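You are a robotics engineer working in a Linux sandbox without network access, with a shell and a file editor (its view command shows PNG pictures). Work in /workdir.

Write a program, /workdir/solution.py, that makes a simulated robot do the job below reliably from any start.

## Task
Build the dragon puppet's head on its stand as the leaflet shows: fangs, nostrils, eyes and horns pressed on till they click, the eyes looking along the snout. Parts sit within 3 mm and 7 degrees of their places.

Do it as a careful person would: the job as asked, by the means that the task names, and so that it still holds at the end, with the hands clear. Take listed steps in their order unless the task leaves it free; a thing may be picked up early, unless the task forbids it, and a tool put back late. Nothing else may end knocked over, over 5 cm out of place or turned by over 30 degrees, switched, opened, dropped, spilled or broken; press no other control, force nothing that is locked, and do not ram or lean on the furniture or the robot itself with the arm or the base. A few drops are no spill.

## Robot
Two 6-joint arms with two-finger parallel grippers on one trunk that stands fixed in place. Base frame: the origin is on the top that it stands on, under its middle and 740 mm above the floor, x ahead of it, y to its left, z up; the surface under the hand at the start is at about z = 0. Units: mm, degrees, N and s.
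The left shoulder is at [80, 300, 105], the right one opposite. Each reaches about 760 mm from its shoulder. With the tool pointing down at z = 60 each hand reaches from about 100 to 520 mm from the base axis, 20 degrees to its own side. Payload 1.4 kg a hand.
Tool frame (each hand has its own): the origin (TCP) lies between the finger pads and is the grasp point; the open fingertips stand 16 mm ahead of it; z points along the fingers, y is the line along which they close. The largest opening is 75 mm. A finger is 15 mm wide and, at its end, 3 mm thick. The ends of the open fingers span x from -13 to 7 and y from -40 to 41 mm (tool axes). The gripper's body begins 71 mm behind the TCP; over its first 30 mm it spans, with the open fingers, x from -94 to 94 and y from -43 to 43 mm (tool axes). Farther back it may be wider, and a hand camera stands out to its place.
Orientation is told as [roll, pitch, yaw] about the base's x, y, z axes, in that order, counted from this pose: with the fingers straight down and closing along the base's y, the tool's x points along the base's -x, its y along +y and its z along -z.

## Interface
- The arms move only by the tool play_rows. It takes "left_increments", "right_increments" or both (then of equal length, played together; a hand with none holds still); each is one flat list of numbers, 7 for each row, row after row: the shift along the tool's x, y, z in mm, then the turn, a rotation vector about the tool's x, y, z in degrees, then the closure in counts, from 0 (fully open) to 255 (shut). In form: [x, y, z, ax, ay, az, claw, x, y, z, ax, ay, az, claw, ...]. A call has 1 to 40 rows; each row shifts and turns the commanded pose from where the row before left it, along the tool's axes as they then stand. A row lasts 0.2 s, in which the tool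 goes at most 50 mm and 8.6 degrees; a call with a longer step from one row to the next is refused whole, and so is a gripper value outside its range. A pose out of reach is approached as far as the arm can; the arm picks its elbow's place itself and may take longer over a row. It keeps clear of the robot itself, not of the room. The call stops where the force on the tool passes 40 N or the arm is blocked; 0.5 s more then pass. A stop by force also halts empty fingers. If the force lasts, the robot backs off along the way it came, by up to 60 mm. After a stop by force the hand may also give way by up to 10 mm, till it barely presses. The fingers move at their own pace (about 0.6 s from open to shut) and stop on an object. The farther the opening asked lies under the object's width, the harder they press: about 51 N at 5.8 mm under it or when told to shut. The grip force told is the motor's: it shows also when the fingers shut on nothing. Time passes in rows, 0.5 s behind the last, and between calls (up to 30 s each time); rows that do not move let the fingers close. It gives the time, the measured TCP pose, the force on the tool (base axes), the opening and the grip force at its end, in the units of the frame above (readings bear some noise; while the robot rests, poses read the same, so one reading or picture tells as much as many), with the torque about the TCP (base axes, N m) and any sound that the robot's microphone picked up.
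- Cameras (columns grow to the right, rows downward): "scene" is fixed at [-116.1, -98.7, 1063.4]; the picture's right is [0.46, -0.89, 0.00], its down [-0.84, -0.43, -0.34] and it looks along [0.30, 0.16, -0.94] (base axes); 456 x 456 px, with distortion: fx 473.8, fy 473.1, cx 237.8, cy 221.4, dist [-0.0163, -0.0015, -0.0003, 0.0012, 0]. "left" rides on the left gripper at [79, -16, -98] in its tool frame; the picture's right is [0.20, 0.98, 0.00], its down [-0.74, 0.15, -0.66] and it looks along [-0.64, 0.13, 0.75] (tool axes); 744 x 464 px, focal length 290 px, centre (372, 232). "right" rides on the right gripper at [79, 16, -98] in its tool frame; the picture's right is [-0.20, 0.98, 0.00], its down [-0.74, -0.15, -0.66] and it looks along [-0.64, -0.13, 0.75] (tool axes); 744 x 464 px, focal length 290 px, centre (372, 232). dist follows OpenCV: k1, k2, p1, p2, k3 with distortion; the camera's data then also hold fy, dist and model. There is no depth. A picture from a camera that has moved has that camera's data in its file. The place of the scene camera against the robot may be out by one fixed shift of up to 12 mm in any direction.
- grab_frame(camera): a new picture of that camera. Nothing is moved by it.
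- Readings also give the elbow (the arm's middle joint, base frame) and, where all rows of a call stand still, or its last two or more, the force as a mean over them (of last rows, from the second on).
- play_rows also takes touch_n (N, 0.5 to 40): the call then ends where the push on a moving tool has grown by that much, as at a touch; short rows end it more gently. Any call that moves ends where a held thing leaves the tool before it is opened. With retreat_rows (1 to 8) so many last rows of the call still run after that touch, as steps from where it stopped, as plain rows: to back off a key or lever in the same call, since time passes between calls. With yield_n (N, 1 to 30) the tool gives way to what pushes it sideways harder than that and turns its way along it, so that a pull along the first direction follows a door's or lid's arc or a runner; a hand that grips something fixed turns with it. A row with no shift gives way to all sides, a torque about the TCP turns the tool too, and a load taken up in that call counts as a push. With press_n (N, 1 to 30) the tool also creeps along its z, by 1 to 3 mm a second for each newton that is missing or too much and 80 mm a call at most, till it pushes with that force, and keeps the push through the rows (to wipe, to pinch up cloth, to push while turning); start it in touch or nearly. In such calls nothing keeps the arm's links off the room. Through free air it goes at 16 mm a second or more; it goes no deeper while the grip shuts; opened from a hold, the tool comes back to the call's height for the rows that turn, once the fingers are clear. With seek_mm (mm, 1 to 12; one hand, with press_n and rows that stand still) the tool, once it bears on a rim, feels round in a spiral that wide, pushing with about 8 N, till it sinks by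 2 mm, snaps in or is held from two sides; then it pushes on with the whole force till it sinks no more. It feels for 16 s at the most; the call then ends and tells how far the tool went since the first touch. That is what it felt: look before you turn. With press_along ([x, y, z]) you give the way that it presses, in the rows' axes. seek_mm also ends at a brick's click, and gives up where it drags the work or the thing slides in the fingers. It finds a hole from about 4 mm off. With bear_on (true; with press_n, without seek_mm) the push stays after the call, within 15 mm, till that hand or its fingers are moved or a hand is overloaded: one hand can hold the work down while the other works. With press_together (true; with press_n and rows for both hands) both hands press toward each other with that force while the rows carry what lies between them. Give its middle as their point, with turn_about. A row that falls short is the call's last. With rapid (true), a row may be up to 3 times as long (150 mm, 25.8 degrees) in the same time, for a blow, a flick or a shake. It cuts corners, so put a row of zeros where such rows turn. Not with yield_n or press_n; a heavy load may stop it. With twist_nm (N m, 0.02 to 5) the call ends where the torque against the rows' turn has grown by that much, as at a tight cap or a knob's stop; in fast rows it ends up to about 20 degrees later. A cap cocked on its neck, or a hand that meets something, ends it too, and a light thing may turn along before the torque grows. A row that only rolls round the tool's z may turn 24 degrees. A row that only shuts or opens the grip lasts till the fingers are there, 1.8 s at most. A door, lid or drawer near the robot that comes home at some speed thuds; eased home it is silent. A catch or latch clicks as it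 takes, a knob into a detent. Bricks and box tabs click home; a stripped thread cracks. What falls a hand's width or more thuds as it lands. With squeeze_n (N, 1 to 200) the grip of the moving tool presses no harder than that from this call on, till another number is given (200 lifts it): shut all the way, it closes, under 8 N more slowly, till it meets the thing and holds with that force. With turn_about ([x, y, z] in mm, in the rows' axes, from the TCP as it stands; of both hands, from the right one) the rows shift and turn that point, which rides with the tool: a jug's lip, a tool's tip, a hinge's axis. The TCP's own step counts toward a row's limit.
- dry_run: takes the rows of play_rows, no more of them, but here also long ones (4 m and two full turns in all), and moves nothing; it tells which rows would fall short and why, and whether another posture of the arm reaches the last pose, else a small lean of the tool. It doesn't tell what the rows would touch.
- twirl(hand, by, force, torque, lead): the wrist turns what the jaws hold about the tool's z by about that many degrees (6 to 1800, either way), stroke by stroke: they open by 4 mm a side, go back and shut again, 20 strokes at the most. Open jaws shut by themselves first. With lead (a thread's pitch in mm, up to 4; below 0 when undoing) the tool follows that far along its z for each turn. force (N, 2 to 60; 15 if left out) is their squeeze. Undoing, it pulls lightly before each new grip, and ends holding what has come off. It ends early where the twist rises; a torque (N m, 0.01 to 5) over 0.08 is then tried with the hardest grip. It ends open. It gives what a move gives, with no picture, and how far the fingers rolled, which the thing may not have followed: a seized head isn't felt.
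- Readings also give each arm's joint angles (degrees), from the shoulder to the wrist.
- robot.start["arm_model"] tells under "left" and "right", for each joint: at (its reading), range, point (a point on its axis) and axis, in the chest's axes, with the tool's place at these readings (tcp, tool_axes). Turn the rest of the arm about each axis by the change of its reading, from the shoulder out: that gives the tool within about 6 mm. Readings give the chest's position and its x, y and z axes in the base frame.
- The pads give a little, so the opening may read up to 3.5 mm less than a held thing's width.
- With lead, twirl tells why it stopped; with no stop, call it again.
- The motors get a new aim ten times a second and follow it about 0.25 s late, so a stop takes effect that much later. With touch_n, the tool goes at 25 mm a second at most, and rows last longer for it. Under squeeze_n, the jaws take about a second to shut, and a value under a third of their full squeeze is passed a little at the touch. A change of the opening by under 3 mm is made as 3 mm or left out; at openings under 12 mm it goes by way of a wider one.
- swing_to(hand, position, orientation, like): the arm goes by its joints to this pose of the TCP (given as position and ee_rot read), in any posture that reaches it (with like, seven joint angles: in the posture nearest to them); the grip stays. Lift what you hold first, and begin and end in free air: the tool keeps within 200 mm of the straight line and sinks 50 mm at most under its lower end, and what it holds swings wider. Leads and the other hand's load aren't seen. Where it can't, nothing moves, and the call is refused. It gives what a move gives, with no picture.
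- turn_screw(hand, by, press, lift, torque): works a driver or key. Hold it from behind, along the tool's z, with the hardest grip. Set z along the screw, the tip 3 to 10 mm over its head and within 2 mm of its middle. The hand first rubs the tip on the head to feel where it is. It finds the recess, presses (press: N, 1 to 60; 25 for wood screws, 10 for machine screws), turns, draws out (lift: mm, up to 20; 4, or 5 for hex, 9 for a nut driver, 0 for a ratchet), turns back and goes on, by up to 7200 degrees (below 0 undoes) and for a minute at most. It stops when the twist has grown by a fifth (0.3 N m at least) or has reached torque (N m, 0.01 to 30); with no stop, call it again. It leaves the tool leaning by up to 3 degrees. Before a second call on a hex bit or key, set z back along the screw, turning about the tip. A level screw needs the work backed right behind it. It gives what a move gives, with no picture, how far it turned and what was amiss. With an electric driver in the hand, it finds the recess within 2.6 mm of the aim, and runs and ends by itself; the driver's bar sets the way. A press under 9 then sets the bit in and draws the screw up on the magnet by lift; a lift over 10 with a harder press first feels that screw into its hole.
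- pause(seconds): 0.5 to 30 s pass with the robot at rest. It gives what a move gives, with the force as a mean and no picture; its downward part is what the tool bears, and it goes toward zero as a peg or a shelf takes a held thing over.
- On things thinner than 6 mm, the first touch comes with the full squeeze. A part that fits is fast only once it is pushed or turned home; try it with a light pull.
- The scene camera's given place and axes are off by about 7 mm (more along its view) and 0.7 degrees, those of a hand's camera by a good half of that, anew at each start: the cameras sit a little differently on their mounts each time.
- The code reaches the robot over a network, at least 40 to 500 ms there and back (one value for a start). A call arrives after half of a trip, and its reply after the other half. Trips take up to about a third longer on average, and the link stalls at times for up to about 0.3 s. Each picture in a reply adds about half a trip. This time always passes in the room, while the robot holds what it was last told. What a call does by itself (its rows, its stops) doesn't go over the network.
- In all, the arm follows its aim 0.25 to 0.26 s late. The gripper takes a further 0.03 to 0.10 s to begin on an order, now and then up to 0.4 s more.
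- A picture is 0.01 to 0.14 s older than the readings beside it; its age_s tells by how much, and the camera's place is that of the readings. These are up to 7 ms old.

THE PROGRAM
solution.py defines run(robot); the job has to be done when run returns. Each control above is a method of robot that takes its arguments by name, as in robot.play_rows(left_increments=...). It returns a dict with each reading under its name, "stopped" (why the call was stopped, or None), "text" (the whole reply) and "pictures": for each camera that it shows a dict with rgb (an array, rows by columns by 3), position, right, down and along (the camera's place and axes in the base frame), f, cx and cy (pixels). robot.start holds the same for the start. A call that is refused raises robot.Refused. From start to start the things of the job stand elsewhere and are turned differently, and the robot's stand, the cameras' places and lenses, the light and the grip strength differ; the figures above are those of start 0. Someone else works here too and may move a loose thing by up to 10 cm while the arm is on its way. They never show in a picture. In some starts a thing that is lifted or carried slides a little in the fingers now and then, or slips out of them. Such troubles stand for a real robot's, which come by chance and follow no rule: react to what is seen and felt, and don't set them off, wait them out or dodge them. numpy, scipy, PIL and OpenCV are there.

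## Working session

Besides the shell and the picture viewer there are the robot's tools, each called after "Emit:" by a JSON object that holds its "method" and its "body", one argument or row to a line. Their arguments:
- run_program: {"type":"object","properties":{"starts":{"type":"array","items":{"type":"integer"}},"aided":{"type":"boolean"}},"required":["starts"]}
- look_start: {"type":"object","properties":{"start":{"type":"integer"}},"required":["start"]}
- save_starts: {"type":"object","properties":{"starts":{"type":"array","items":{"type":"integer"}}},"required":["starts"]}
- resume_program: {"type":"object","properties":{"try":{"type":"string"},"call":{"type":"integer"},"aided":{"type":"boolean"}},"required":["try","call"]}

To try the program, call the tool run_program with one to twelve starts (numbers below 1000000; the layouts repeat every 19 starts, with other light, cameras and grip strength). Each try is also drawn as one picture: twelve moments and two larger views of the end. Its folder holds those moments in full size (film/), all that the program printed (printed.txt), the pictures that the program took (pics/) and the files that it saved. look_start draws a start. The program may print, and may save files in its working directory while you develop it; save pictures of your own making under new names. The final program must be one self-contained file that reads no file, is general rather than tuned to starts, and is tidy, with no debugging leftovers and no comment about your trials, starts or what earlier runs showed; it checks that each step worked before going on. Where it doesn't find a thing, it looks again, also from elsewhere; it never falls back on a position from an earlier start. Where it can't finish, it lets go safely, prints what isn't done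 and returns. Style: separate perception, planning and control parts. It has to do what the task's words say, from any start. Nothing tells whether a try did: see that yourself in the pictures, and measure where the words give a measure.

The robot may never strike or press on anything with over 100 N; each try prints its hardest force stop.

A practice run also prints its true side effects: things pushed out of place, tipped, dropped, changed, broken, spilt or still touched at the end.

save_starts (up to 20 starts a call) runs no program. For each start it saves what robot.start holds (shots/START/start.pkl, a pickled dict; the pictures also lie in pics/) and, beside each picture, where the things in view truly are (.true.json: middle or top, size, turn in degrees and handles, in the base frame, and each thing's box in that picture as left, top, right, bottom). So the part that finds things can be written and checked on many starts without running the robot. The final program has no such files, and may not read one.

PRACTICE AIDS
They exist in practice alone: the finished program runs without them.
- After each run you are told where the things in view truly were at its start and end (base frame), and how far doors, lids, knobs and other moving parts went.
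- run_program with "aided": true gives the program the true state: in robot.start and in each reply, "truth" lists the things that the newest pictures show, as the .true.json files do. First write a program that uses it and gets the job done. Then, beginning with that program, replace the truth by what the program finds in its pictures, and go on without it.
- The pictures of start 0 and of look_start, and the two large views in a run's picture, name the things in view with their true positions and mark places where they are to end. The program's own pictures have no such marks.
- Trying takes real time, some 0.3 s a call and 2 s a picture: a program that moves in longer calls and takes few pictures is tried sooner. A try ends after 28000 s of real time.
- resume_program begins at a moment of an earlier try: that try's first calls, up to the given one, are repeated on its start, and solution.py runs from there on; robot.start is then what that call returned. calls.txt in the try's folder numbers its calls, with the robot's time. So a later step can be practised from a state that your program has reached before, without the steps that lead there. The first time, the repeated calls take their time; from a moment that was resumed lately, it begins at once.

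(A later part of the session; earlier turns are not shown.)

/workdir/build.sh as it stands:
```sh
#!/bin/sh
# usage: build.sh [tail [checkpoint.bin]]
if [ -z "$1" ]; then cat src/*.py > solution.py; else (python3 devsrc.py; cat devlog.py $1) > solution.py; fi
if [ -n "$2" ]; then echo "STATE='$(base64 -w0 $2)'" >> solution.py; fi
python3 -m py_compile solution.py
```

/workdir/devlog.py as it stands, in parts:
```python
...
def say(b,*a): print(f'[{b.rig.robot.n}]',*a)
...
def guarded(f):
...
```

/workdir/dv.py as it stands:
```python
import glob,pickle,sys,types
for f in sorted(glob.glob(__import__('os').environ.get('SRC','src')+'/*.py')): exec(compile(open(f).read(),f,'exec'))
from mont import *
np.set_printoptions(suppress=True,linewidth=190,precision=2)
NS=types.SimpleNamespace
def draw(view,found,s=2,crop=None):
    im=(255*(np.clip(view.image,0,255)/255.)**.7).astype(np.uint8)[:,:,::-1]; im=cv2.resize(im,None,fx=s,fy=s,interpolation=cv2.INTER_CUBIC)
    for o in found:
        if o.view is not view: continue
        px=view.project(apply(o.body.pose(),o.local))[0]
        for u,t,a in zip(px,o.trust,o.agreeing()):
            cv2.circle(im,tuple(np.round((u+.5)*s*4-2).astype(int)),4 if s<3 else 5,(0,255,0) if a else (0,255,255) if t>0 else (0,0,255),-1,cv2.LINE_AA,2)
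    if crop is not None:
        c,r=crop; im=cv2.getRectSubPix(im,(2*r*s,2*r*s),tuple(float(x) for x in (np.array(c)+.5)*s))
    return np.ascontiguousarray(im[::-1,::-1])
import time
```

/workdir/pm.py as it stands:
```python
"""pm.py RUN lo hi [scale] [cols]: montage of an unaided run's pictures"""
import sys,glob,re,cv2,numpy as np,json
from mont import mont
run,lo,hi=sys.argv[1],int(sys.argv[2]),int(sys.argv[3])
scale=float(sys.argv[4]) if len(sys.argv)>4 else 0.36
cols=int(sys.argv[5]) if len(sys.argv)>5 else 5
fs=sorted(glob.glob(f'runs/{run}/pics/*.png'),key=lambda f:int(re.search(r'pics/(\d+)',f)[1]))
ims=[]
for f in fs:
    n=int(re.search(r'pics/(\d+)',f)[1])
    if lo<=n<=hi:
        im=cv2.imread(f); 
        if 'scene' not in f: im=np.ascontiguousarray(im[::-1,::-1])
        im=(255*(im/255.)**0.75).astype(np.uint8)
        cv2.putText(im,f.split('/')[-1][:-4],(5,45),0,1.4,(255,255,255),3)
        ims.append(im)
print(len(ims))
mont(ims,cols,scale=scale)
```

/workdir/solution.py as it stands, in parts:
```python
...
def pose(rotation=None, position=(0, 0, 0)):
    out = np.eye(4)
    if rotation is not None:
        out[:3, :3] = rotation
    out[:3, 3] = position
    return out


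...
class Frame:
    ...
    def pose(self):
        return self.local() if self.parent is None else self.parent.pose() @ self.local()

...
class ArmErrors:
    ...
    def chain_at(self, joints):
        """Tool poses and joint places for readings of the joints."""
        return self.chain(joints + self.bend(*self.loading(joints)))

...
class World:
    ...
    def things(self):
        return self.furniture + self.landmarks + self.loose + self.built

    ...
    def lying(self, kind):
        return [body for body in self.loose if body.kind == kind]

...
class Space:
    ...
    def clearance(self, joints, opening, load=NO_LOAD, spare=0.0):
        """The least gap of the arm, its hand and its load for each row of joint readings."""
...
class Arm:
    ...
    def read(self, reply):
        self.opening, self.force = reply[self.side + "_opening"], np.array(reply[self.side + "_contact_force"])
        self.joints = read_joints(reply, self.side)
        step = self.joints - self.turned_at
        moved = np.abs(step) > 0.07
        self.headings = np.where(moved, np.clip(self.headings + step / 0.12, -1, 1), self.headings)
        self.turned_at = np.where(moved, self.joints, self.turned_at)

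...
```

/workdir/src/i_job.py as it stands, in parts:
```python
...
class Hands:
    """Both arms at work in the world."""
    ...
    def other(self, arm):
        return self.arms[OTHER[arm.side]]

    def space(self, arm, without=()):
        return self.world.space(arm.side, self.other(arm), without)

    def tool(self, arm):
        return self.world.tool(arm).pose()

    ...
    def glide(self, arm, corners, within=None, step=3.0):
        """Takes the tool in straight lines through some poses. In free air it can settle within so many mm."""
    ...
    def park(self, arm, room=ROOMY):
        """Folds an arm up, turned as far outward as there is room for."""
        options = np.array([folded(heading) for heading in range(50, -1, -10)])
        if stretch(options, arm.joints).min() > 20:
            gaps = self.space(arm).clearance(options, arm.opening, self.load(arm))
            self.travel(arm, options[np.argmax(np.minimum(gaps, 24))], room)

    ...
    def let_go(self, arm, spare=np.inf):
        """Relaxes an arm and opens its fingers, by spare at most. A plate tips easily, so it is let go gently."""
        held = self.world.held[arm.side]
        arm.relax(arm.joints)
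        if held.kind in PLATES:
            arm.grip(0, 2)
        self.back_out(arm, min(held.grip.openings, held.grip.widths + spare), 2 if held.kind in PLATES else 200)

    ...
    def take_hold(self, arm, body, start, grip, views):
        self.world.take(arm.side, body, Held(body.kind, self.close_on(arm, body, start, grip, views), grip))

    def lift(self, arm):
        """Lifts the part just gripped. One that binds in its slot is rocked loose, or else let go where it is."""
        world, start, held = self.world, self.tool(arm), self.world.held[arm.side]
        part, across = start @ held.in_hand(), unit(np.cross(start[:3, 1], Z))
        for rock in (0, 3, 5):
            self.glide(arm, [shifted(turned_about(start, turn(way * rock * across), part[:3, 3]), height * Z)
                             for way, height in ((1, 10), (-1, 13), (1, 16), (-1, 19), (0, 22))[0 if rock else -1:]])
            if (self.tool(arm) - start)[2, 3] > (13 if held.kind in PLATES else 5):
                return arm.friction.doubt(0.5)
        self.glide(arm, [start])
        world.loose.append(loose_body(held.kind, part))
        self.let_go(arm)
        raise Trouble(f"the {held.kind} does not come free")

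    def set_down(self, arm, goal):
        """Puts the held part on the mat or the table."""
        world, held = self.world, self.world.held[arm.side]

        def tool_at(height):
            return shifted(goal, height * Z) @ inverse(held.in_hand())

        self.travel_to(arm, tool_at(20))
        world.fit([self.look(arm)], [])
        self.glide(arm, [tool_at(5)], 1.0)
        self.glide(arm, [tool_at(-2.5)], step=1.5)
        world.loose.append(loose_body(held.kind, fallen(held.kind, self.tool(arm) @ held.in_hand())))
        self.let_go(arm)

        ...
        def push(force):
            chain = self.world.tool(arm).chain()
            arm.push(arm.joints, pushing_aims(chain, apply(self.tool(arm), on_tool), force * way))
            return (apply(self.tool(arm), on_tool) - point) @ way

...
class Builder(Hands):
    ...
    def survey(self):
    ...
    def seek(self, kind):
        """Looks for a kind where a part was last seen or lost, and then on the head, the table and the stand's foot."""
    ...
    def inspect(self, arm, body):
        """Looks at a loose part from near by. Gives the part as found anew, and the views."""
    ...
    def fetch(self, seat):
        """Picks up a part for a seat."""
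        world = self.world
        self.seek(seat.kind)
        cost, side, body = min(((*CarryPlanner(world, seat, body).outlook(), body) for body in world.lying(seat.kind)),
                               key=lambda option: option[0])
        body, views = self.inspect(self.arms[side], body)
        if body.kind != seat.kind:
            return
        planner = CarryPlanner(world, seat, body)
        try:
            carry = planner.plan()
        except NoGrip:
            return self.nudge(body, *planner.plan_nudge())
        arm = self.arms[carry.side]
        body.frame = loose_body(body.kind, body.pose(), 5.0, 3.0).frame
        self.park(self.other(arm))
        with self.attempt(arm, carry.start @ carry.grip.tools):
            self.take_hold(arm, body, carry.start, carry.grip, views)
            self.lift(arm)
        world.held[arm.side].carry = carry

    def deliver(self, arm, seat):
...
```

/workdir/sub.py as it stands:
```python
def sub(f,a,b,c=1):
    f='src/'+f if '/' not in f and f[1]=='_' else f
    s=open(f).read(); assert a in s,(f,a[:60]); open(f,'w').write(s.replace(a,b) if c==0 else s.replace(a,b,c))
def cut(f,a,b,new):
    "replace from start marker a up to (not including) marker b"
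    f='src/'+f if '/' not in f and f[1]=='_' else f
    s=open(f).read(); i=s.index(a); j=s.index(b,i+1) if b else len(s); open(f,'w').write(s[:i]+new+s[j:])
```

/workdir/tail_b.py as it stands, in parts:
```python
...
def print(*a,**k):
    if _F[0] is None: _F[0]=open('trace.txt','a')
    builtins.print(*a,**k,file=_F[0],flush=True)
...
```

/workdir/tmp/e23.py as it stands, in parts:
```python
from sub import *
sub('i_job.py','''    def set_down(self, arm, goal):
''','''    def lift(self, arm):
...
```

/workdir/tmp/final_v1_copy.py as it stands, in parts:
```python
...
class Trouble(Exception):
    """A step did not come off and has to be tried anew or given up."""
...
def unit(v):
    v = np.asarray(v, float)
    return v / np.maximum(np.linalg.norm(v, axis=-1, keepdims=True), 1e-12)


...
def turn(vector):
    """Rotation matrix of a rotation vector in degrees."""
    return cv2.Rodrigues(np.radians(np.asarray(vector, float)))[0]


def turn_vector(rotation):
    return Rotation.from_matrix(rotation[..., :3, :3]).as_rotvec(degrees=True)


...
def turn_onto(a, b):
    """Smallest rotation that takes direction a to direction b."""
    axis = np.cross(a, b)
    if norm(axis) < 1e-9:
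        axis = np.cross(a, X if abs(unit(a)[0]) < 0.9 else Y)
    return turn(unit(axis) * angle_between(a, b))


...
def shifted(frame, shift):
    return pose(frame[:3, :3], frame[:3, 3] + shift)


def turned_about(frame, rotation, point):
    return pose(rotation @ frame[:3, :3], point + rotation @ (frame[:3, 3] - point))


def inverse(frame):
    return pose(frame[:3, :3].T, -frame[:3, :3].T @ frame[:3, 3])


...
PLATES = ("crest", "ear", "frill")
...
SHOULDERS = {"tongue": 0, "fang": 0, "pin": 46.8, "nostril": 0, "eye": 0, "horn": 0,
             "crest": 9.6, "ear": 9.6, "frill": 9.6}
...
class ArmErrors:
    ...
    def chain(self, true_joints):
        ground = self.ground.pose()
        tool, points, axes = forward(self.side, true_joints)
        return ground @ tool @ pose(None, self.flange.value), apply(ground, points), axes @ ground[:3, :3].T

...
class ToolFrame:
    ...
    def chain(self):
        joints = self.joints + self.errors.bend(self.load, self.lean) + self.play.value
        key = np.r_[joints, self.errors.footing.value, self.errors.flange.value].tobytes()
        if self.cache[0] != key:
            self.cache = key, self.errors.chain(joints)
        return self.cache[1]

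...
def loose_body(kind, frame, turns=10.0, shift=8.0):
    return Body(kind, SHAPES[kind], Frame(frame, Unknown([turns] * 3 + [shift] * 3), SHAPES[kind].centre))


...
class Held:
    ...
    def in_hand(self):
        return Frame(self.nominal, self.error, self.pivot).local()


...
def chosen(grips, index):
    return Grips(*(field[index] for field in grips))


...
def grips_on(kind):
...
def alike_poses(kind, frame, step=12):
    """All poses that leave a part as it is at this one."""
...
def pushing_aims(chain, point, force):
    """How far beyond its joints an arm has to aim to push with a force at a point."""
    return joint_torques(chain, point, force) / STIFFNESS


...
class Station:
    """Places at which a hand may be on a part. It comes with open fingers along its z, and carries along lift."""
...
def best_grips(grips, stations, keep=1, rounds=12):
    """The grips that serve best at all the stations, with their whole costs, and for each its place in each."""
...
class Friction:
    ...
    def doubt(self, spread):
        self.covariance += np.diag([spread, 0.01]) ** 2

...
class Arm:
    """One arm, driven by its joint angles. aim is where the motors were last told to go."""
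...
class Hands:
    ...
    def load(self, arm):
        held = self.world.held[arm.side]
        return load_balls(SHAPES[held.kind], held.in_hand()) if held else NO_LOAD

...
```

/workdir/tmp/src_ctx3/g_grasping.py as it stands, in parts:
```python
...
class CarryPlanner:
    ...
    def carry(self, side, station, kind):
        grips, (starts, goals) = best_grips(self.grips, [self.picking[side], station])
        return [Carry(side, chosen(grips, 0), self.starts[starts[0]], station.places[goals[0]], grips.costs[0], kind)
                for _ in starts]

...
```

```bash
cd /workdir; python3 - <<'E'
import pickle,numpy as np
for run,rng in (('036_start1008',range(76,85)),('036_start1012',range(205,222))):
    log=pickle.load(open(f'runs/{run}/log.pkl','rb'))
    for i in rng:
        n,k,d=log[i]
        if n=='play_rows':
            s='right' if 'right_increments' in k else 'left'
            print(i+1,s,len(k[s+'_increments'])//7,np.round(d[s+'_position'],1),np.round(d[s+'_ee_rot'],1),'F',np.round(d[s+'_contact_force'],1),'M',d[s+'_moment'],d[s+'_opening'])
        else: print(i+1,n)
E
python3 pm.py 036_start1012 200 228 0.45 4
```

```text
77 right 32 [ 526.1 -320.8   77.6] [ -5.8 -34.4  44.3] F [0.  0.5 0. ] M [-0.02, 0.03, -0.03] 17.8
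78 grab_frame
79 right 13 [ 468.7 -242.5  108.6] [  6.5 -33.7  29.6] F [ 4.8 -0.3  1.7] M [-0.01, 0.02, 0.0] 17.8
80 grab_frame
81 right 28 [ 417.4 -331.    78.6] [-22.3 -52.6 -13.9] F [-0.8 -0.1  0.9] M [-0.03, 0.02, 0.02] 17.8
82 grab_frame
83 right 3 [ 417.4 -331.    78.5] [-22.3 -52.6 -13.9] F [-0.2  0.5  0.5] M [-0.02, 0.01, 0.01] 17.8
84 right 35 [ 483.  -310.    93.7] [  4.4 -16.2  90.7] F [-2.1 -0.3  7. ] M [-0.02, 0.04, -0.01] 17.8
85 right 7 [ 482.1 -315.9  103.9] [  3.4 -18.7  83.9] F [-2.1  1.2 -1.3] M [-0.02, -0.02, 0.01] 17.8
206 right 5 [ 467.8 -185.5   50.2] [  9.4 -41.8  84.8] F [-1.8  0.1  0.4] M [0.0, 0.04, 0.04] 17.8
207 right 4 [ 468.9 -184.9   52.1] [  9.1 -41.8  85. ] F [-0.1 -0.4  0.2] M [-0.02, -0.05, -0.01] 17.8
208 grab_frame
209 right 4 [ 468.3 -186.    51.4] [  9.4 -41.6  84.8] F [ 0.  -0.4 -1. ] M [0.03, -0.05, 0.01] 17.8
210 right 3 [ 469.3 -186.5   51.3] [  7.1 -41.8  88.2] F [-6.9 -0.3  0.3] M [0.01, -2.38, -0.78] 4.5
211 right 12 [ 475.  -186.7   53. ] [  6.2 -41.4  89.5] F [-8.1  1.1 -8.8] M [0.23, -1.91, -1.08] 4.2
212 right 31 [ 481.2 -186.8   54.2] [  4.3 -41.2  90.1] F [-1.1  1.2 -5. ] M [0.08, -0.53, -0.46] 3.5
213 right 40 [ 466.6 -185.4   72.4] [  1.6 -42.   92.1] F [-1.3 -0.2 -0.1] M [0.04, 0.01, 0.02] 3.0
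214 right 7 [ 469.  -186.1   72.6] [  6.7 -42.   88.4] F [-1.4  0.2 -0.3] M [-0.01, -0.03, 0.04] 3.0
215 grab_frame
216 right 7 [ 467.3 -186.6   64.4] [  3.7 -41.9  90.5] F [1.7 0.7 0.5] M [-0.01, 0.03, -0.02] 3.0
217 right 6 [ 467.7 -186.3   64.6] [  2.5 -41.7  91.4] F [ 1.4 -0.9  0.5] M [0.01, 0.03, 0.0] 3.0
218 right 11 [ 468.5 -185.5   60.9] [  1.9 -41.9  91.4] F [ 1.4 -1.2  4.9] M [-0.24, 0.08, 0.0] 3.0
219 right 4 [ 467.7 -185.9   61.6] [  2.  -41.9  91.3] F [-0.7  0.3 -0.5] M [-0.03, 0.0, -0.01] 3.0
220 right 3 [ 468.1 -184.9   62. ] [  1.8 -42.   91.5] F [-1.3 -0.4  0. ] M [0.05, 0.0, 0.03] 3.8
221 right 3 [ 468.1 -185.2   62.1] [  1.8 -42.1  91.5] F [-1.8 -0.7 -0.4] M [0.03, -0.02, 0.02] 17.8
222 right 13 [ 470.4 -204.6   83.3] [  1.3 -42.   91.7] F [-0.9  0.4  0.4] M [0.0, -0.01, -0.05] 17.8
5
```

View /workdir/tmp/a.png

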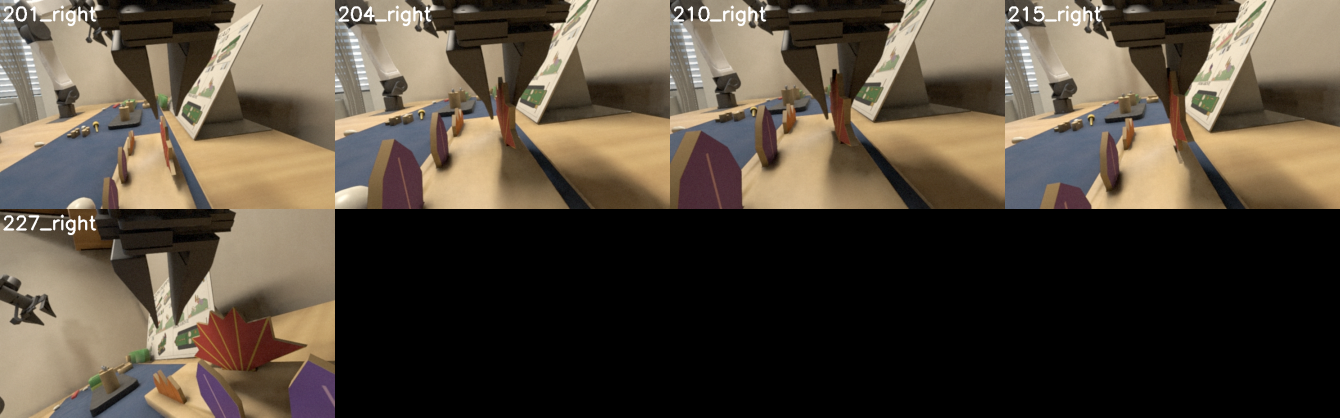

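```bash
cd /workdir; export OMP_NUM_THREADS=1 OPENBLAS_NUM_THREADS=1; ls runs/036_start1008 | grep -v ov_; cat rp.py | head -40; cat > tmp/m1.py <<'E'
import pickle,glob,numpy as np
g={}
exec(open('runs/036_start1008/solution.py').read(),g)
class R: n=0
b,_=g['load_state'](open(glob.glob('runs/036_start1008/ck_*end.bin')[0],'rb').read(),R())
log=pickle.load(open('runs/036_start1008/log.pkl','rb'))
w=b.world; fr=w.lying('frill')[0]; print(fr.pose().round(2), g['apply'](fr.pose(),fr.shape.points)[:,2].max())
for c in (84,85):
    j=g['read_joints'](log[c-1][2],'right'); t=w.errors['right'].chain_at(j)[0]
    print(c,t.round(2),j.round(1))
    for body in w.things()+w.walls+w.blocks+w.unexplored:
        d=g['Space'](w.errors['right'],[body]).clearance(j,17.8)[0]
        if d<20: print('   ',body.kind,round(d,1))
E
PYTHONPATH=.:$PYTHONPATH python3 tmp/m1.py;  python3 pm.py 036_start1008 66 90 0.45 3
```

```text
calls.txt
ck_85_end.bin
film
film.png
log.pkl
pics
printed.txt
solution.py
"offline replay of a logged try"
from dv import *
exec(compile(open('devlog.py').read(),'devlog.py','exec'))
class Replay:
    class Refused(Exception): pass
    def __init__(s,run):
        s.dir=sorted(glob.glob(f'runs/{run}'))[-1]; s.log=pickle.load(open(s.dir+'/log.pkl','rb')); s.n=0
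        s.end=max(int(f.split('ck_')[1].split('_')[0]) for f in glob.glob(s.dir+'/ck_*')); s.first=s.end-len(s.log)
        s.pics=sorted(glob.glob(s.dir+'/pics/*.png'),key=lambda f:int(f.split('/')[-1].split('_')[0])); grabs=[i for i,l in enumerate(s.log) if l[0]=='grab_frame']
        s.pic=dict(zip(grabs,s.pics[len(s.pics)-len(grabs):]))
    def reply(s,i):
        d=dict(s.log[i][2])
        if i in s.pic: d['pictures']={c:dict(p,rgb=cv2.imread(s.pic[i])[:,:,::-1]) for c,p in d['pictures'].items()}
        return d
    def __getattr__(s,name):
        def g(**k):
            i=s.n-s.first
            if i>=len(s.log) or s.log[i][0]!=name: raise EOFError(f'replay diverged at {s.n}')
            s.n+=1; return s.reply(i)
        return g
def resume(run,ck):
    r=Replay(run); f=ck if '/' in str(ck) else glob.glob(f'{r.dir}/ck_{ck}_*')[0]; return load_state(open(f,'rb').read(),r)
def before(run,call):
    "the builder at the last checkpoint up to this call"
    f=max((f for f in glob.glob(f'runs/{run}/ck_*') if int(f.split('ck_')[1].split('_')[0])<=call),key=lambda f:int(f.split('ck_')[1].split('_')[0])); return resume(run,f)[0]
def views_in(b,lo,hi):
    "the views of calls lo..hi, from the builder's checkpoint on"
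    r=b.rig.robot; out=[]
    for i in range(r.n-r.first,hi-r.first):
        if r.log[i][0]=='play_rows':
            for a in b.arms.values(): a.read(r.log[i][2])
        elif i+r.first+1>=lo and r.log[i][0]=='grab_frame':
            s=r.log[i][1]['camera']; out.append(b.world.hand_view(r.reply(i)['pictures'][s],b.arms[s],b.arms[OTHER[s]]))
    r.n=hi; return out
[[   0.01    1.      0.08  467.62]
 [  -1.      0.01    0.   -294.28]
 [   0.     -0.08    1.     12.86]
 [   0.      0.      0.      1.  ]] 80.80507625535915
84 [[  -0.02   -1.     -0.05  484.3 ]
 [  -0.97    0.      0.25 -310.68]
 [  -0.25    0.05   -0.97   94.68]
 [   0.      0.      0.      1.  ]] [ -1.8  40.9  55.1  89.3  74.1 -93.9]
    frill -0.3
85 [[  -0.13   -0.99    0.01  483.13]
 [  -0.95    0.12    0.3  -316.65]
 [  -0.3     0.03   -0.95  104.85]
 [   0.      0.      0.      1.  ]] [ -3.8  38.9  56.   87.8  71.2 -88.7]
    frill 7.8
7
```

View /workdir/tmp/a.png

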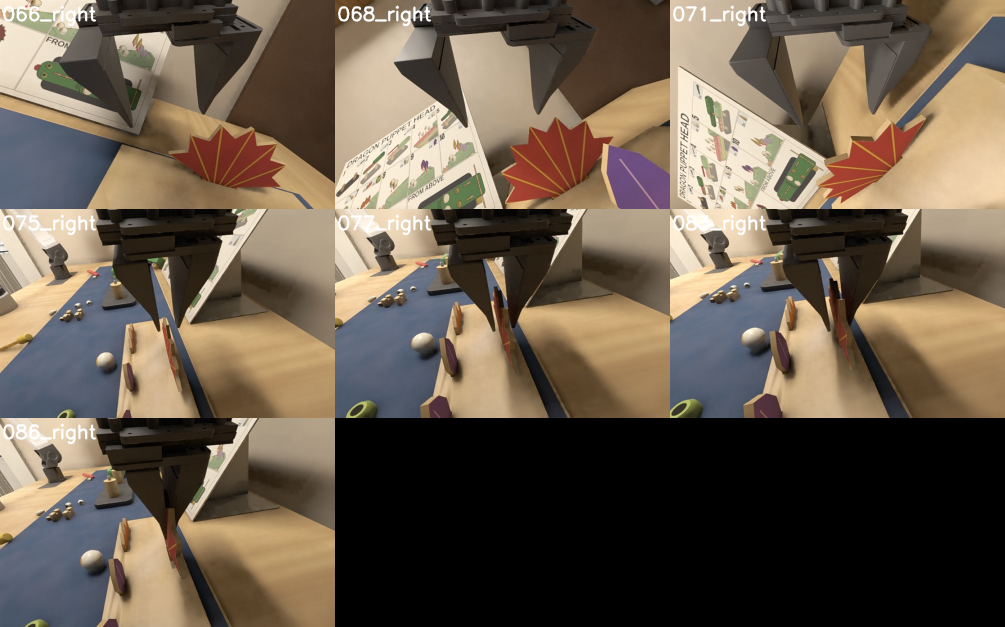

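```bash
cd /workdir; cat > tmp/e24.py <<'E'
from sub import *
cut('i_job.py','    def lift(self, arm):','    def set_down(','''    def draw_out(self, arm):
        """Draws the plate just gripped out of its slot, or lets go of it there.

        It binds if the fingers twist it, so the hand gives way to it and pulls in short steps, harder each time.
        """
        world, held, start = self.world, self.world.held[arm.side], self.tool(arm)
        for pull in (0, 0, 0, 0, 2, 4, 6, 8):
            plate = self.tool(arm) @ held.in_hand()
            arm.push(arm.joints, pushing_aims(world.tool(arm).chain(), plate[:3, 3], pull * Z))
            self.glide(arm, [shifted(self.tool(arm), 6 * Z)])
            if (self.tool(arm) - start)[2, 3] > SHOULDERS[held.kind] + 1:
                return
        world.loose.append(loose_body(held.kind, plate))
        self.let_go(arm)
        raise Trouble(f"the {held.kind} does not come out of its slot")

''')
sub('i_job.py','''            self.lift(arm)
        world.held[arm.side].carry = carry
''','''            lifted = self.tool(arm)[2, 3] + 22
            if body.kind in PLATES and carry.start[2, 2] > 0.9:
                self.draw_out(arm)
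        world.held[arm.side].carry = carry
        self.glide(arm, [shifted(self.tool(arm), max(lifted - self.tool(arm)[2, 3], 3) * Z)])
        arm.friction.doubt(0.5)
''')
E
PYTHONPATH=.:$PYTHONPATH python3 tmp/e24.py
cat > tail_l.py <<'E'
def _t(b,extra):
    b.survey(); w=b.world; arm=b.arms['right']
    p0_=Arm.push; g0=Hands.glide
    for kind,tilt in (('frill',0),('frill',8),('frill',-9),('frill',6),('ear',10),('ear',-12),('crest',9)):
      try:
        b.seek(kind)
        body=[x for x in w.lying(kind) if x.pose()[2,2]>0.9]
        if not body: continue
        body,views=b.inspect(arm,body[0])
        if body.pose()[2,2]<0.95: say(b,kind,'down'); continue
        grips=grips_on(kind); starts=alike_poses(kind,body.pose())
        T=starts[:,None]@grips.tools[None]
        ok=((T[...,:3,2]@unit(np.array([-0.02,0.52,-0.86]))>0.97)&(T[...,0,1]<0))
        k=int(ok.sum(1).argmax()); grips=chosen(grips,ok[k]&(grips.openings>15))
        best,_=best_grips(grips,[Station(w.space('right',without=[body]),starts[k][None],20*Z)])
        if not len(best.costs): say(b,kind,'no grip'); continue
        grip=chosen(best,0); start=starts[k]
        start=turned_about(start,turn((tilt-np.degrees(body.pose()[0,2]))*Y),(start@grip.tools)[:3,3])
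        body.frame=loose_body(body.kind,body.pose(),5.0,3.0).frame
        b.park(b.other(arm)); b.take_hold(arm,body,start,grip,views)
        p0=b.tool(arm); part=p0@w.held['right'].in_hand(); out=[]
        def note(tag):
            t=b.tool(arm); d=b.rig.robot.log[-1][2]
            out.append(f'\n    {tag} {(t-p0)[:3,3].round(1)} turn {turn_vector(t[:3,:3]@p0[:3,:3].T)[1]:.1f} F {arm.force.round()} M {d["right_moment"][1]} w {arm.opening}')
        note('grip')
        Hands.glide=lambda s,*x,**k:(g0(s,*x,**k),note('g')); Arm.push=lambda s,*x:(p0_(s,*x),note('p'))
        try: b.draw_out(arm)
        except Trouble as t: out.append(str(t))
        finally: Hands.glide=g0; Arm.push=p0_
        say(b,kind,'tilt',tilt,'lean',np.degrees(body.pose()[0,2]).round(1),*out)
        if w.held['right']:
            up=b.tool(arm)@w.held['right'].in_hand(); true=pose(turn_onto(up[:3,2],Z)@up[:3,:3],body.pose()[:3,3])
            back=true@inverse(w.held['right'].in_hand())
            b.glide(arm,[shifted(back,13*Z)],0.4); b.glide(arm,[shifted(back,4*Z)],step=2)
            say(b,'  back',(b.tool(arm)-back)[:3,3].round(1))
            w.loose.append(loose_body(kind,true)); b.let_go(arm)
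      except Trouble as t: say(b,'trouble',t)
run=guarded(_t)
E
./build.sh tail_l.py
```

```text
(no output)
```

Emit:
{"method": "run_program", "body": {
  "starts": [1012,1008],
  "aided": false
}}

```text
start 1012: the program ran to its end; ended at 626 s after 276 calls; force stops 0; side effects: none; picture: runs/037_start1012/film.png
truly, at the start (base frame, mm): lower jaw middle [345.0, 372.0, 28.0], turned -90.0 degrees; red tongue middle [255.0, 425.0, 14.0], turned -90.0 degrees; dragon skull middle [515.0, 319.0, 34.0], turned 91.0 degrees; yellow locking pin middle [290.0, 19.0, 15.0], turned -157.0 degrees; orange snout crest middle [410.0, -145.0, 31.0], turned -90.0 degrees; red neck frill middle [465.0, -195.0, 48.0], turned -90.0 degrees; purple ear middle [410.0, -220.0, 36.0], turned -90.0 degrees; purple ear middle [410.0, -270.0, 36.0], turned -90.0 degrees; white fang middle [209.0, 333.0, 15.0], turned -39.0 degrees; white fang middle [183.0, -36.0, 6.0], turned -90.0 degrees; white fang middle [290.0, 404.0, 15.0], turned -67.0 degrees; white fang middle [250.0, 32.0, 15.0], turned 57.0 degrees; lime nostril middle [261.0, -279.0, 15.0], turned 7.0 degrees; round eye middle [380.0, -262.0, 22.0], turned -23.0 degrees; yellow horn middle [141.0, -178.0, 6.0], turned 172.0 degrees; lime nostril middle [241.0, -240.0, 15.0], turned 94.0 degrees
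truly, at the end (base frame, mm): lower jaw middle [345.0, 372.0, 28.0], turned -90.0 degrees; red tongue middle [255.0, 425.0, 14.0], turned -90.0 degrees; dragon skull middle [516.0, 319.0, 34.0], turned 91.0 degrees; yellow locking pin middle [291.0, 19.0, 15.0], turned -157.0 degrees; orange snout crest middle [410.0, -145.0, 31.0], turned -90.0 degrees; red neck frill middle [507.0, -194.0, 14.0], turned -90.0 degrees; purple ear middle [410.0, -220.0, 36.0], turned -90.0 degrees; purple ear middle [410.0, -270.0, 36.0], turned -90.0 degrees; white fang middle [209.0, 332.0, 15.0], turned -39.0 degrees; white fang middle [183.0, -36.0, 6.0], turned -90.0 degrees; white fang middle [290.0, 404.0, 15.0], turned -67.0 degrees; white fang middle [250.0, 32.0, 15.0], turned 57.0 degrees; lime nostril middle [261.0, -279.0, 15.0], turned 7.0 degrees; round eye middle [380.0, -262.0, 22.0], turned -23.0 degrees; yellow horn middle [141.0, -178.0, 6.0], turned 172.0 degrees; lime nostril middle [241.0, -240.0, 15.0], turned 94.0 degrees
 -0.4 F [-4.  0. -3.] M -0.76 w 4.2 
    p [0.8 0.8 1. ] turn -0.3 F [-4. -1.  1.] M -0.95 w 4.0 
    g [ 6.1 -9.9 26.7] turn -0.4 F [-1. -0. -1.] M 0.01 w 18.0 the ear does not come out of its slot
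REVIEW ear87/1.0
[231] ear tilt -12 lean -0.4 
    grip [0. 0. 0.] turn 0.0 F [-1.  0.  3.] M 0.21 w 3.0 
    p [-0.3  0.1  0.1] turn 0.1 F [ 0. -1.  4.] M 0.17 w 3.0 
    g [-0.4 -0.3  1.1] turn 0.1 F [-0.  0. -3.] M 0.06 w 3.0 
    p [-0.4 -0.3  1.1] turn 0.1 F [1. 0. 3.] M 0.13 w 3.0 
    g [-0.  -0.3  1.6] turn 0.3 F [-0.  1. -3.] M 0.04 w 3.0 
    p [-0.1 -0.7  1.2] turn 0.4 F [-2.  0.  2.] M 0.05 w 3.0 
    g [ 0.  -0.6  2. ] turn 0.6 F [-1.  0. -1.] M -0.01 w 3.0 
    p [-0.  -0.2  1.6] turn 0.7 F [-0.  0.  1.] M 0.06 w 3.0 
    g [-0.1 -0.5  2.5] turn 0.9 F [-2.  0. -2.] M -0.03 w 3.0 
    p [ 0.1 -0.5  2.7] turn 0.9 F [-1.  0. -1.] M 0.02 w 3.0 
    g [-0.1 -0.7  3.2] turn 1.0 F [-1.  1. -2.] M -0.04 w 3.0 
    p [ 0.3 -0.4  3.7] turn 0.9 F [-1.  1. -2.] M 0.02 w 3.0 
    g [-0.9 -0.9  9. ] turn 1.1 F [-1.  0. -1.] M -0.02 w 3.0 
    p [13.4  2.  26.2] turn -3.5 F [-1. -0. -0.] M -0.01 w 3.0 
    g [12.8  0.4 32.1] turn -3.5 F [-0. -0.  0.] M -0.02 w 3.0
[236]   back [-0.2  0.5  4.6]
REVIEW crest70/1.0
[276] crest tilt 9 lean -0.1 
    grip [0. 0. 0.] turn 0.0 F [-1. -1.  0.] M -0.91 w 3.8 
    p [0.2 0.4 0.2] turn -0.3 F [-2. -0.  1.] M -0.73 w 3.8 
    g [-0.2 -0.1  0.8] turn -0.2 F [-5. -1. -4.] M -0.81 w 3.8 
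    p [0.3 0.2 0.2] turn -0.3 F [-1. -1.  1.] M -0.7 w 3.8 
    g [ 0.  -0.2  0.8] turn -0.2 F [-5. -2. -4.] M -0.74 w 3.8 
    p [ 0.8 -0.1  0.4] turn -0.4 F [ 0. -0.  1.] M -0.61 w 3.8 
    g [ 0.2 -0.3  0.9] turn -0.1 F [-4. -1. -5.] M -0.77 w 3.8 
    p [0.4 0.  0.7] turn -0.2 F [-1.  1. -1.] M -0.68 w 3.8 
    g [ 0.1 -0.1  1.1] turn -0.1 F [-3.  0. -3.] M -0.75 w 3.8 
    p [0.2 0.3 1.2] turn -0.3 F [-1. -0. -2.] M -0.67 w 3.5 
    g [-0.2  0.3  1.4] turn -0.3 F [-3. -1. -4.] M -0.66 w 3.8 
    p [0.2 0.4 1.8] turn -0.4 F [-1. -1. -3.] M -0.61 w 3.5 
    g [ 0.3 -0.   1.8] turn -0.3 F [-4. -0. -2.] M -0.59 w 3.5 
    p [0.4 0.4 2.7] turn -0.5 F [ 0.  0. -4.] M -0.54 w 3.5 
    g [ 0.3 -0.1  2.5] turn -0.5 F [-2. -0. -2.] M -0.48 w 3.5 
    p [1.  0.3 4. ] turn -0.7 F [ 1. -0. -5.] M -0.33 w 3.5 
    g [ 0.9 -0.1  3.4] turn -0.5 F [-1. -0. -2.] M -0.27 w 3.2 
    p [1.4 0.6 2.9] turn -0.6 F [1. 0. 2.] M -0.23 w 3.2 
    g [  3.1 -10.5  28.5] turn -0.5 F [-2.  1.  0.] M 0.01 w 18.0 the crest does not come out of its slot
cpu 108 calls 276

start 1008: the program ran to its end; ended at 656 s after 286 calls; force stops 0; side effects: none; picture: runs/037_start1008/film.png
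truly, at the start (base frame, mm): lower jaw middle [345.0, 272.0, 28.0], turned -90.0 degrees; red tongue middle [205.0, 277.0, 14.0], turned 124.0 degrees; dragon skull middle [478.0, 359.0, 38.0], turned -61.0 degrees; yellow locking pin middle [177.0, -183.0, 11.0], turned 95.0 degrees; orange snout crest middle [410.0, -245.0, 31.0], turned -90.0 degrees; red neck frill middle [465.0, -295.0, 48.0], turned -90.0 degrees; purple ear middle [410.0, -320.0, 36.0], turned -90.0 degrees; purple ear middle [410.0, -370.0, 36.0], turned -90.0 degrees; white fang middle [281.0, -52.0, 15.0], turned 24.0 degrees; white fang middle [255.0, -61.0, 15.0], turned -7.0 degrees; white fang middle [234.0, 195.0, 15.0], turned 72.0 degrees; white fang middle [192.0, -68.0, 8.0], turned -120.0 degrees; lime nostril middle [338.0, -341.0, 15.0], turned -139.0 degrees; round eye middle [208.0, -396.0, 22.0], turned -155.0 degrees; yellow horn middle [333.0, -464.0, 6.0], turned 127.0 degrees; round eye middle [371.0, -279.0, 22.0], turned 8.0 degrees
truly, at the end (base frame, mm): lower jaw middle [345.0, 272.0, 28.0], turned -90.0 degrees; red tongue middle [205.0, 277.0, 14.0], turned 124.0 degrees; dragon skull middle [480.0, 360.0, 37.0], turned -63.0 degrees; yellow locking pin middle [176.0, -183.0, 11.0], turned 95.0 degrees; orange snout crest middle [411.0, -245.0, 31.0], turned -90.0 degrees; red neck frill middle [468.0, -296.0, 48.0], turned -90.0 degrees; purple ear middle [411.0, -320.0, 36.0], turned -90.0 degrees; purple ear middle [411.0, -370.0, 36.0], turned -89.0 degrees; white fang middle [281.0, -52.0, 15.0], turned 24.0 degrees; white fang middle [256.0, -61.0, 15.0], turned -7.0 degrees; white fang middle [234.0, 195.0, 15.0], turned 72.0 degrees; white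 fang middle [192.0, -68.0, 8.0], turned -111.0 degrees; lime nostril middle [339.0, -341.0, 15.0], turned -139.0 degrees; round eye middle [209.0, -396.0, 22.0], turned -155.0 degrees; yellow horn middle [333.0, -464.0, 6.0], turned 127.0 degrees; round eye middle [372.0, -279.0, 22.0], turned 8.0 degrees
-8.  1. -7.] M -0.84 w 3.3 
    p [1.  1.  1.3] turn -1.9 F [-1.  0.  2.] M -0.85 w 3.3 
    g [ 3.2 -7.8 25.2] turn -2.0 F [-1.  0. -0.] M 0.02 w 18.2 the ear does not come out of its slot
REVIEW ear67/1.0
[237] ear tilt -12 lean -0.7 
    grip [0. 0. 0.] turn 0.0 F [-2.  1.  2.] M 0.15 w 3.0 
    p [-0.4 -0.9  0.1] turn 0.1 F [1. 0. 2.] M 0.13 w 3.0 
    g [-0.6 -1.1  1. ] turn 0.2 F [-2.  1. -3.] M 0.11 w 3.0 
    p [-0.6 -1.1  1. ] turn 0.2 F [0. 0. 2.] M 0.05 w 3.0 
    g [-0.7 -0.1  1.8] turn 0.4 F [-2.  1. -2.] M 0.05 w 3.0 
    p [-0.6 -0.   1.6] turn 0.4 F [ 1. -1.  2.] M 0.05 w 3.0 
    g [-0.8 -0.3  2.3] turn 0.5 F [-1.  1. -2.] M -0.01 w 3.0 
    p [-0.7 -0.5  2.1] turn 0.5 F [ 0. -0.  1.] M 0.05 w 3.0 
    g [-0.9 -0.4  2.9] turn 0.5 F [-1.  0. -2.] M 0.0 w 3.0 
    p [-0.8 -0.5  3. ] turn 0.3 F [ 1. -1. -1.] M 0.02 w 3.0 
    g [-0.9 -0.6  4.1] turn 0.6 F [-1. -0. -2.] M 0.05 w 3.0 
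    p [-0.5 -0.4  4.4] turn 0.4 F [ 0. -1. -2.] M -0.01 w 3.0 
    g [-1.  -0.2 10.2] turn 0.4 F [-0.  0.  0.] M -0.03 w 3.0 
    p [11.6 -1.3 26.2] turn -3.4 F [-1.  0. -0.] M -0.02 w 3.0 
    g [11.1 -1.1 30.6] turn -3.1 F [-0.  0. -1.] M -0.04 w 3.0
[240]   back [-0.4  0.9  3.6]
REVIEW crest74/1.0
[286] crest tilt 9 lean 0.1 
    grip [0. 0. 0.] turn 0.0 F [-2. -1. -0.] M -0.85 w 3.6 
    p [ 0.2 -0.5  0. ] turn -0.2 F [-1.  0.  0.] M -0.79 w 3.6 
    g [ 0.2 -0.5  0.4] turn -0.2 F [-8. -0. -4.] M -0.79 w 3.6 
    p [ 0.4 -0.7  0.2] turn -0.3 F [-3.  0. -1.] M -0.77 w 3.6 
    g [ 0.3 -0.2  0.6] turn -0.0 F [-3.  0. -3.] M -0.84 w 3.6 
    p [ 0.5 -0.4  0.4] turn -0.1 F [-2. -0.  1.] M -0.86 w 3.6 
    g [ 0.5 -0.6  0.7] turn 0.1 F [-5. -0. -4.] M -0.83 w 3.6 
    p [ 0.8 -0.6  0.5] turn 0.0 F [-2. -0.  2.] M -0.82 w 3.6 
    g [ 0.7 -0.7  1.1] turn 0.1 F [-6.  0. -4.] M -0.75 w 3.6 
    p [ 0.6 -0.1  1.4] turn -0.0 F [-1. -0. -1.] M -0.63 w 3.6 
    g [ 0.6 -0.1  1.4] turn -0.0 F [-2. -0. -1.] M -0.58 w 3.6 
    p [ 0.7 -0.1  2. ] turn -0.2 F [-0. -0. -2.] M -0.53 w 3.3 
    g [ 1.  -0.5  2.3] turn 0.0 F [-4.  0. -3.] M -0.48 w 3.3 
    p [ 1.  -0.2  2.8] turn -0.0 F [-0. -0. -4.] M -0.43 w 3.3 
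    g [ 1.3 -0.4  3. ] turn 0.2 F [-4.  0. -3.] M -0.36 w 3.3 
    p [ 1.5 -0.6  3.9] turn 0.1 F [ 1.  1. -5.] M -0.24 w 3.3 
    g [ 1.8 -0.8  3.7] turn 0.4 F [-0.  0. -2.] M -0.2 w 3.3 
    p [ 1.9 -0.   3.2] turn 0.4 F [-0. -0.  0.] M -0.17 w 3.3 
    g [ 5.7 -7.5 29.1] turn 0.5 F [-2.  1.  0.] M 0.01 w 17.8 the crest does not come out of its slot
cpu 109 calls 286
```

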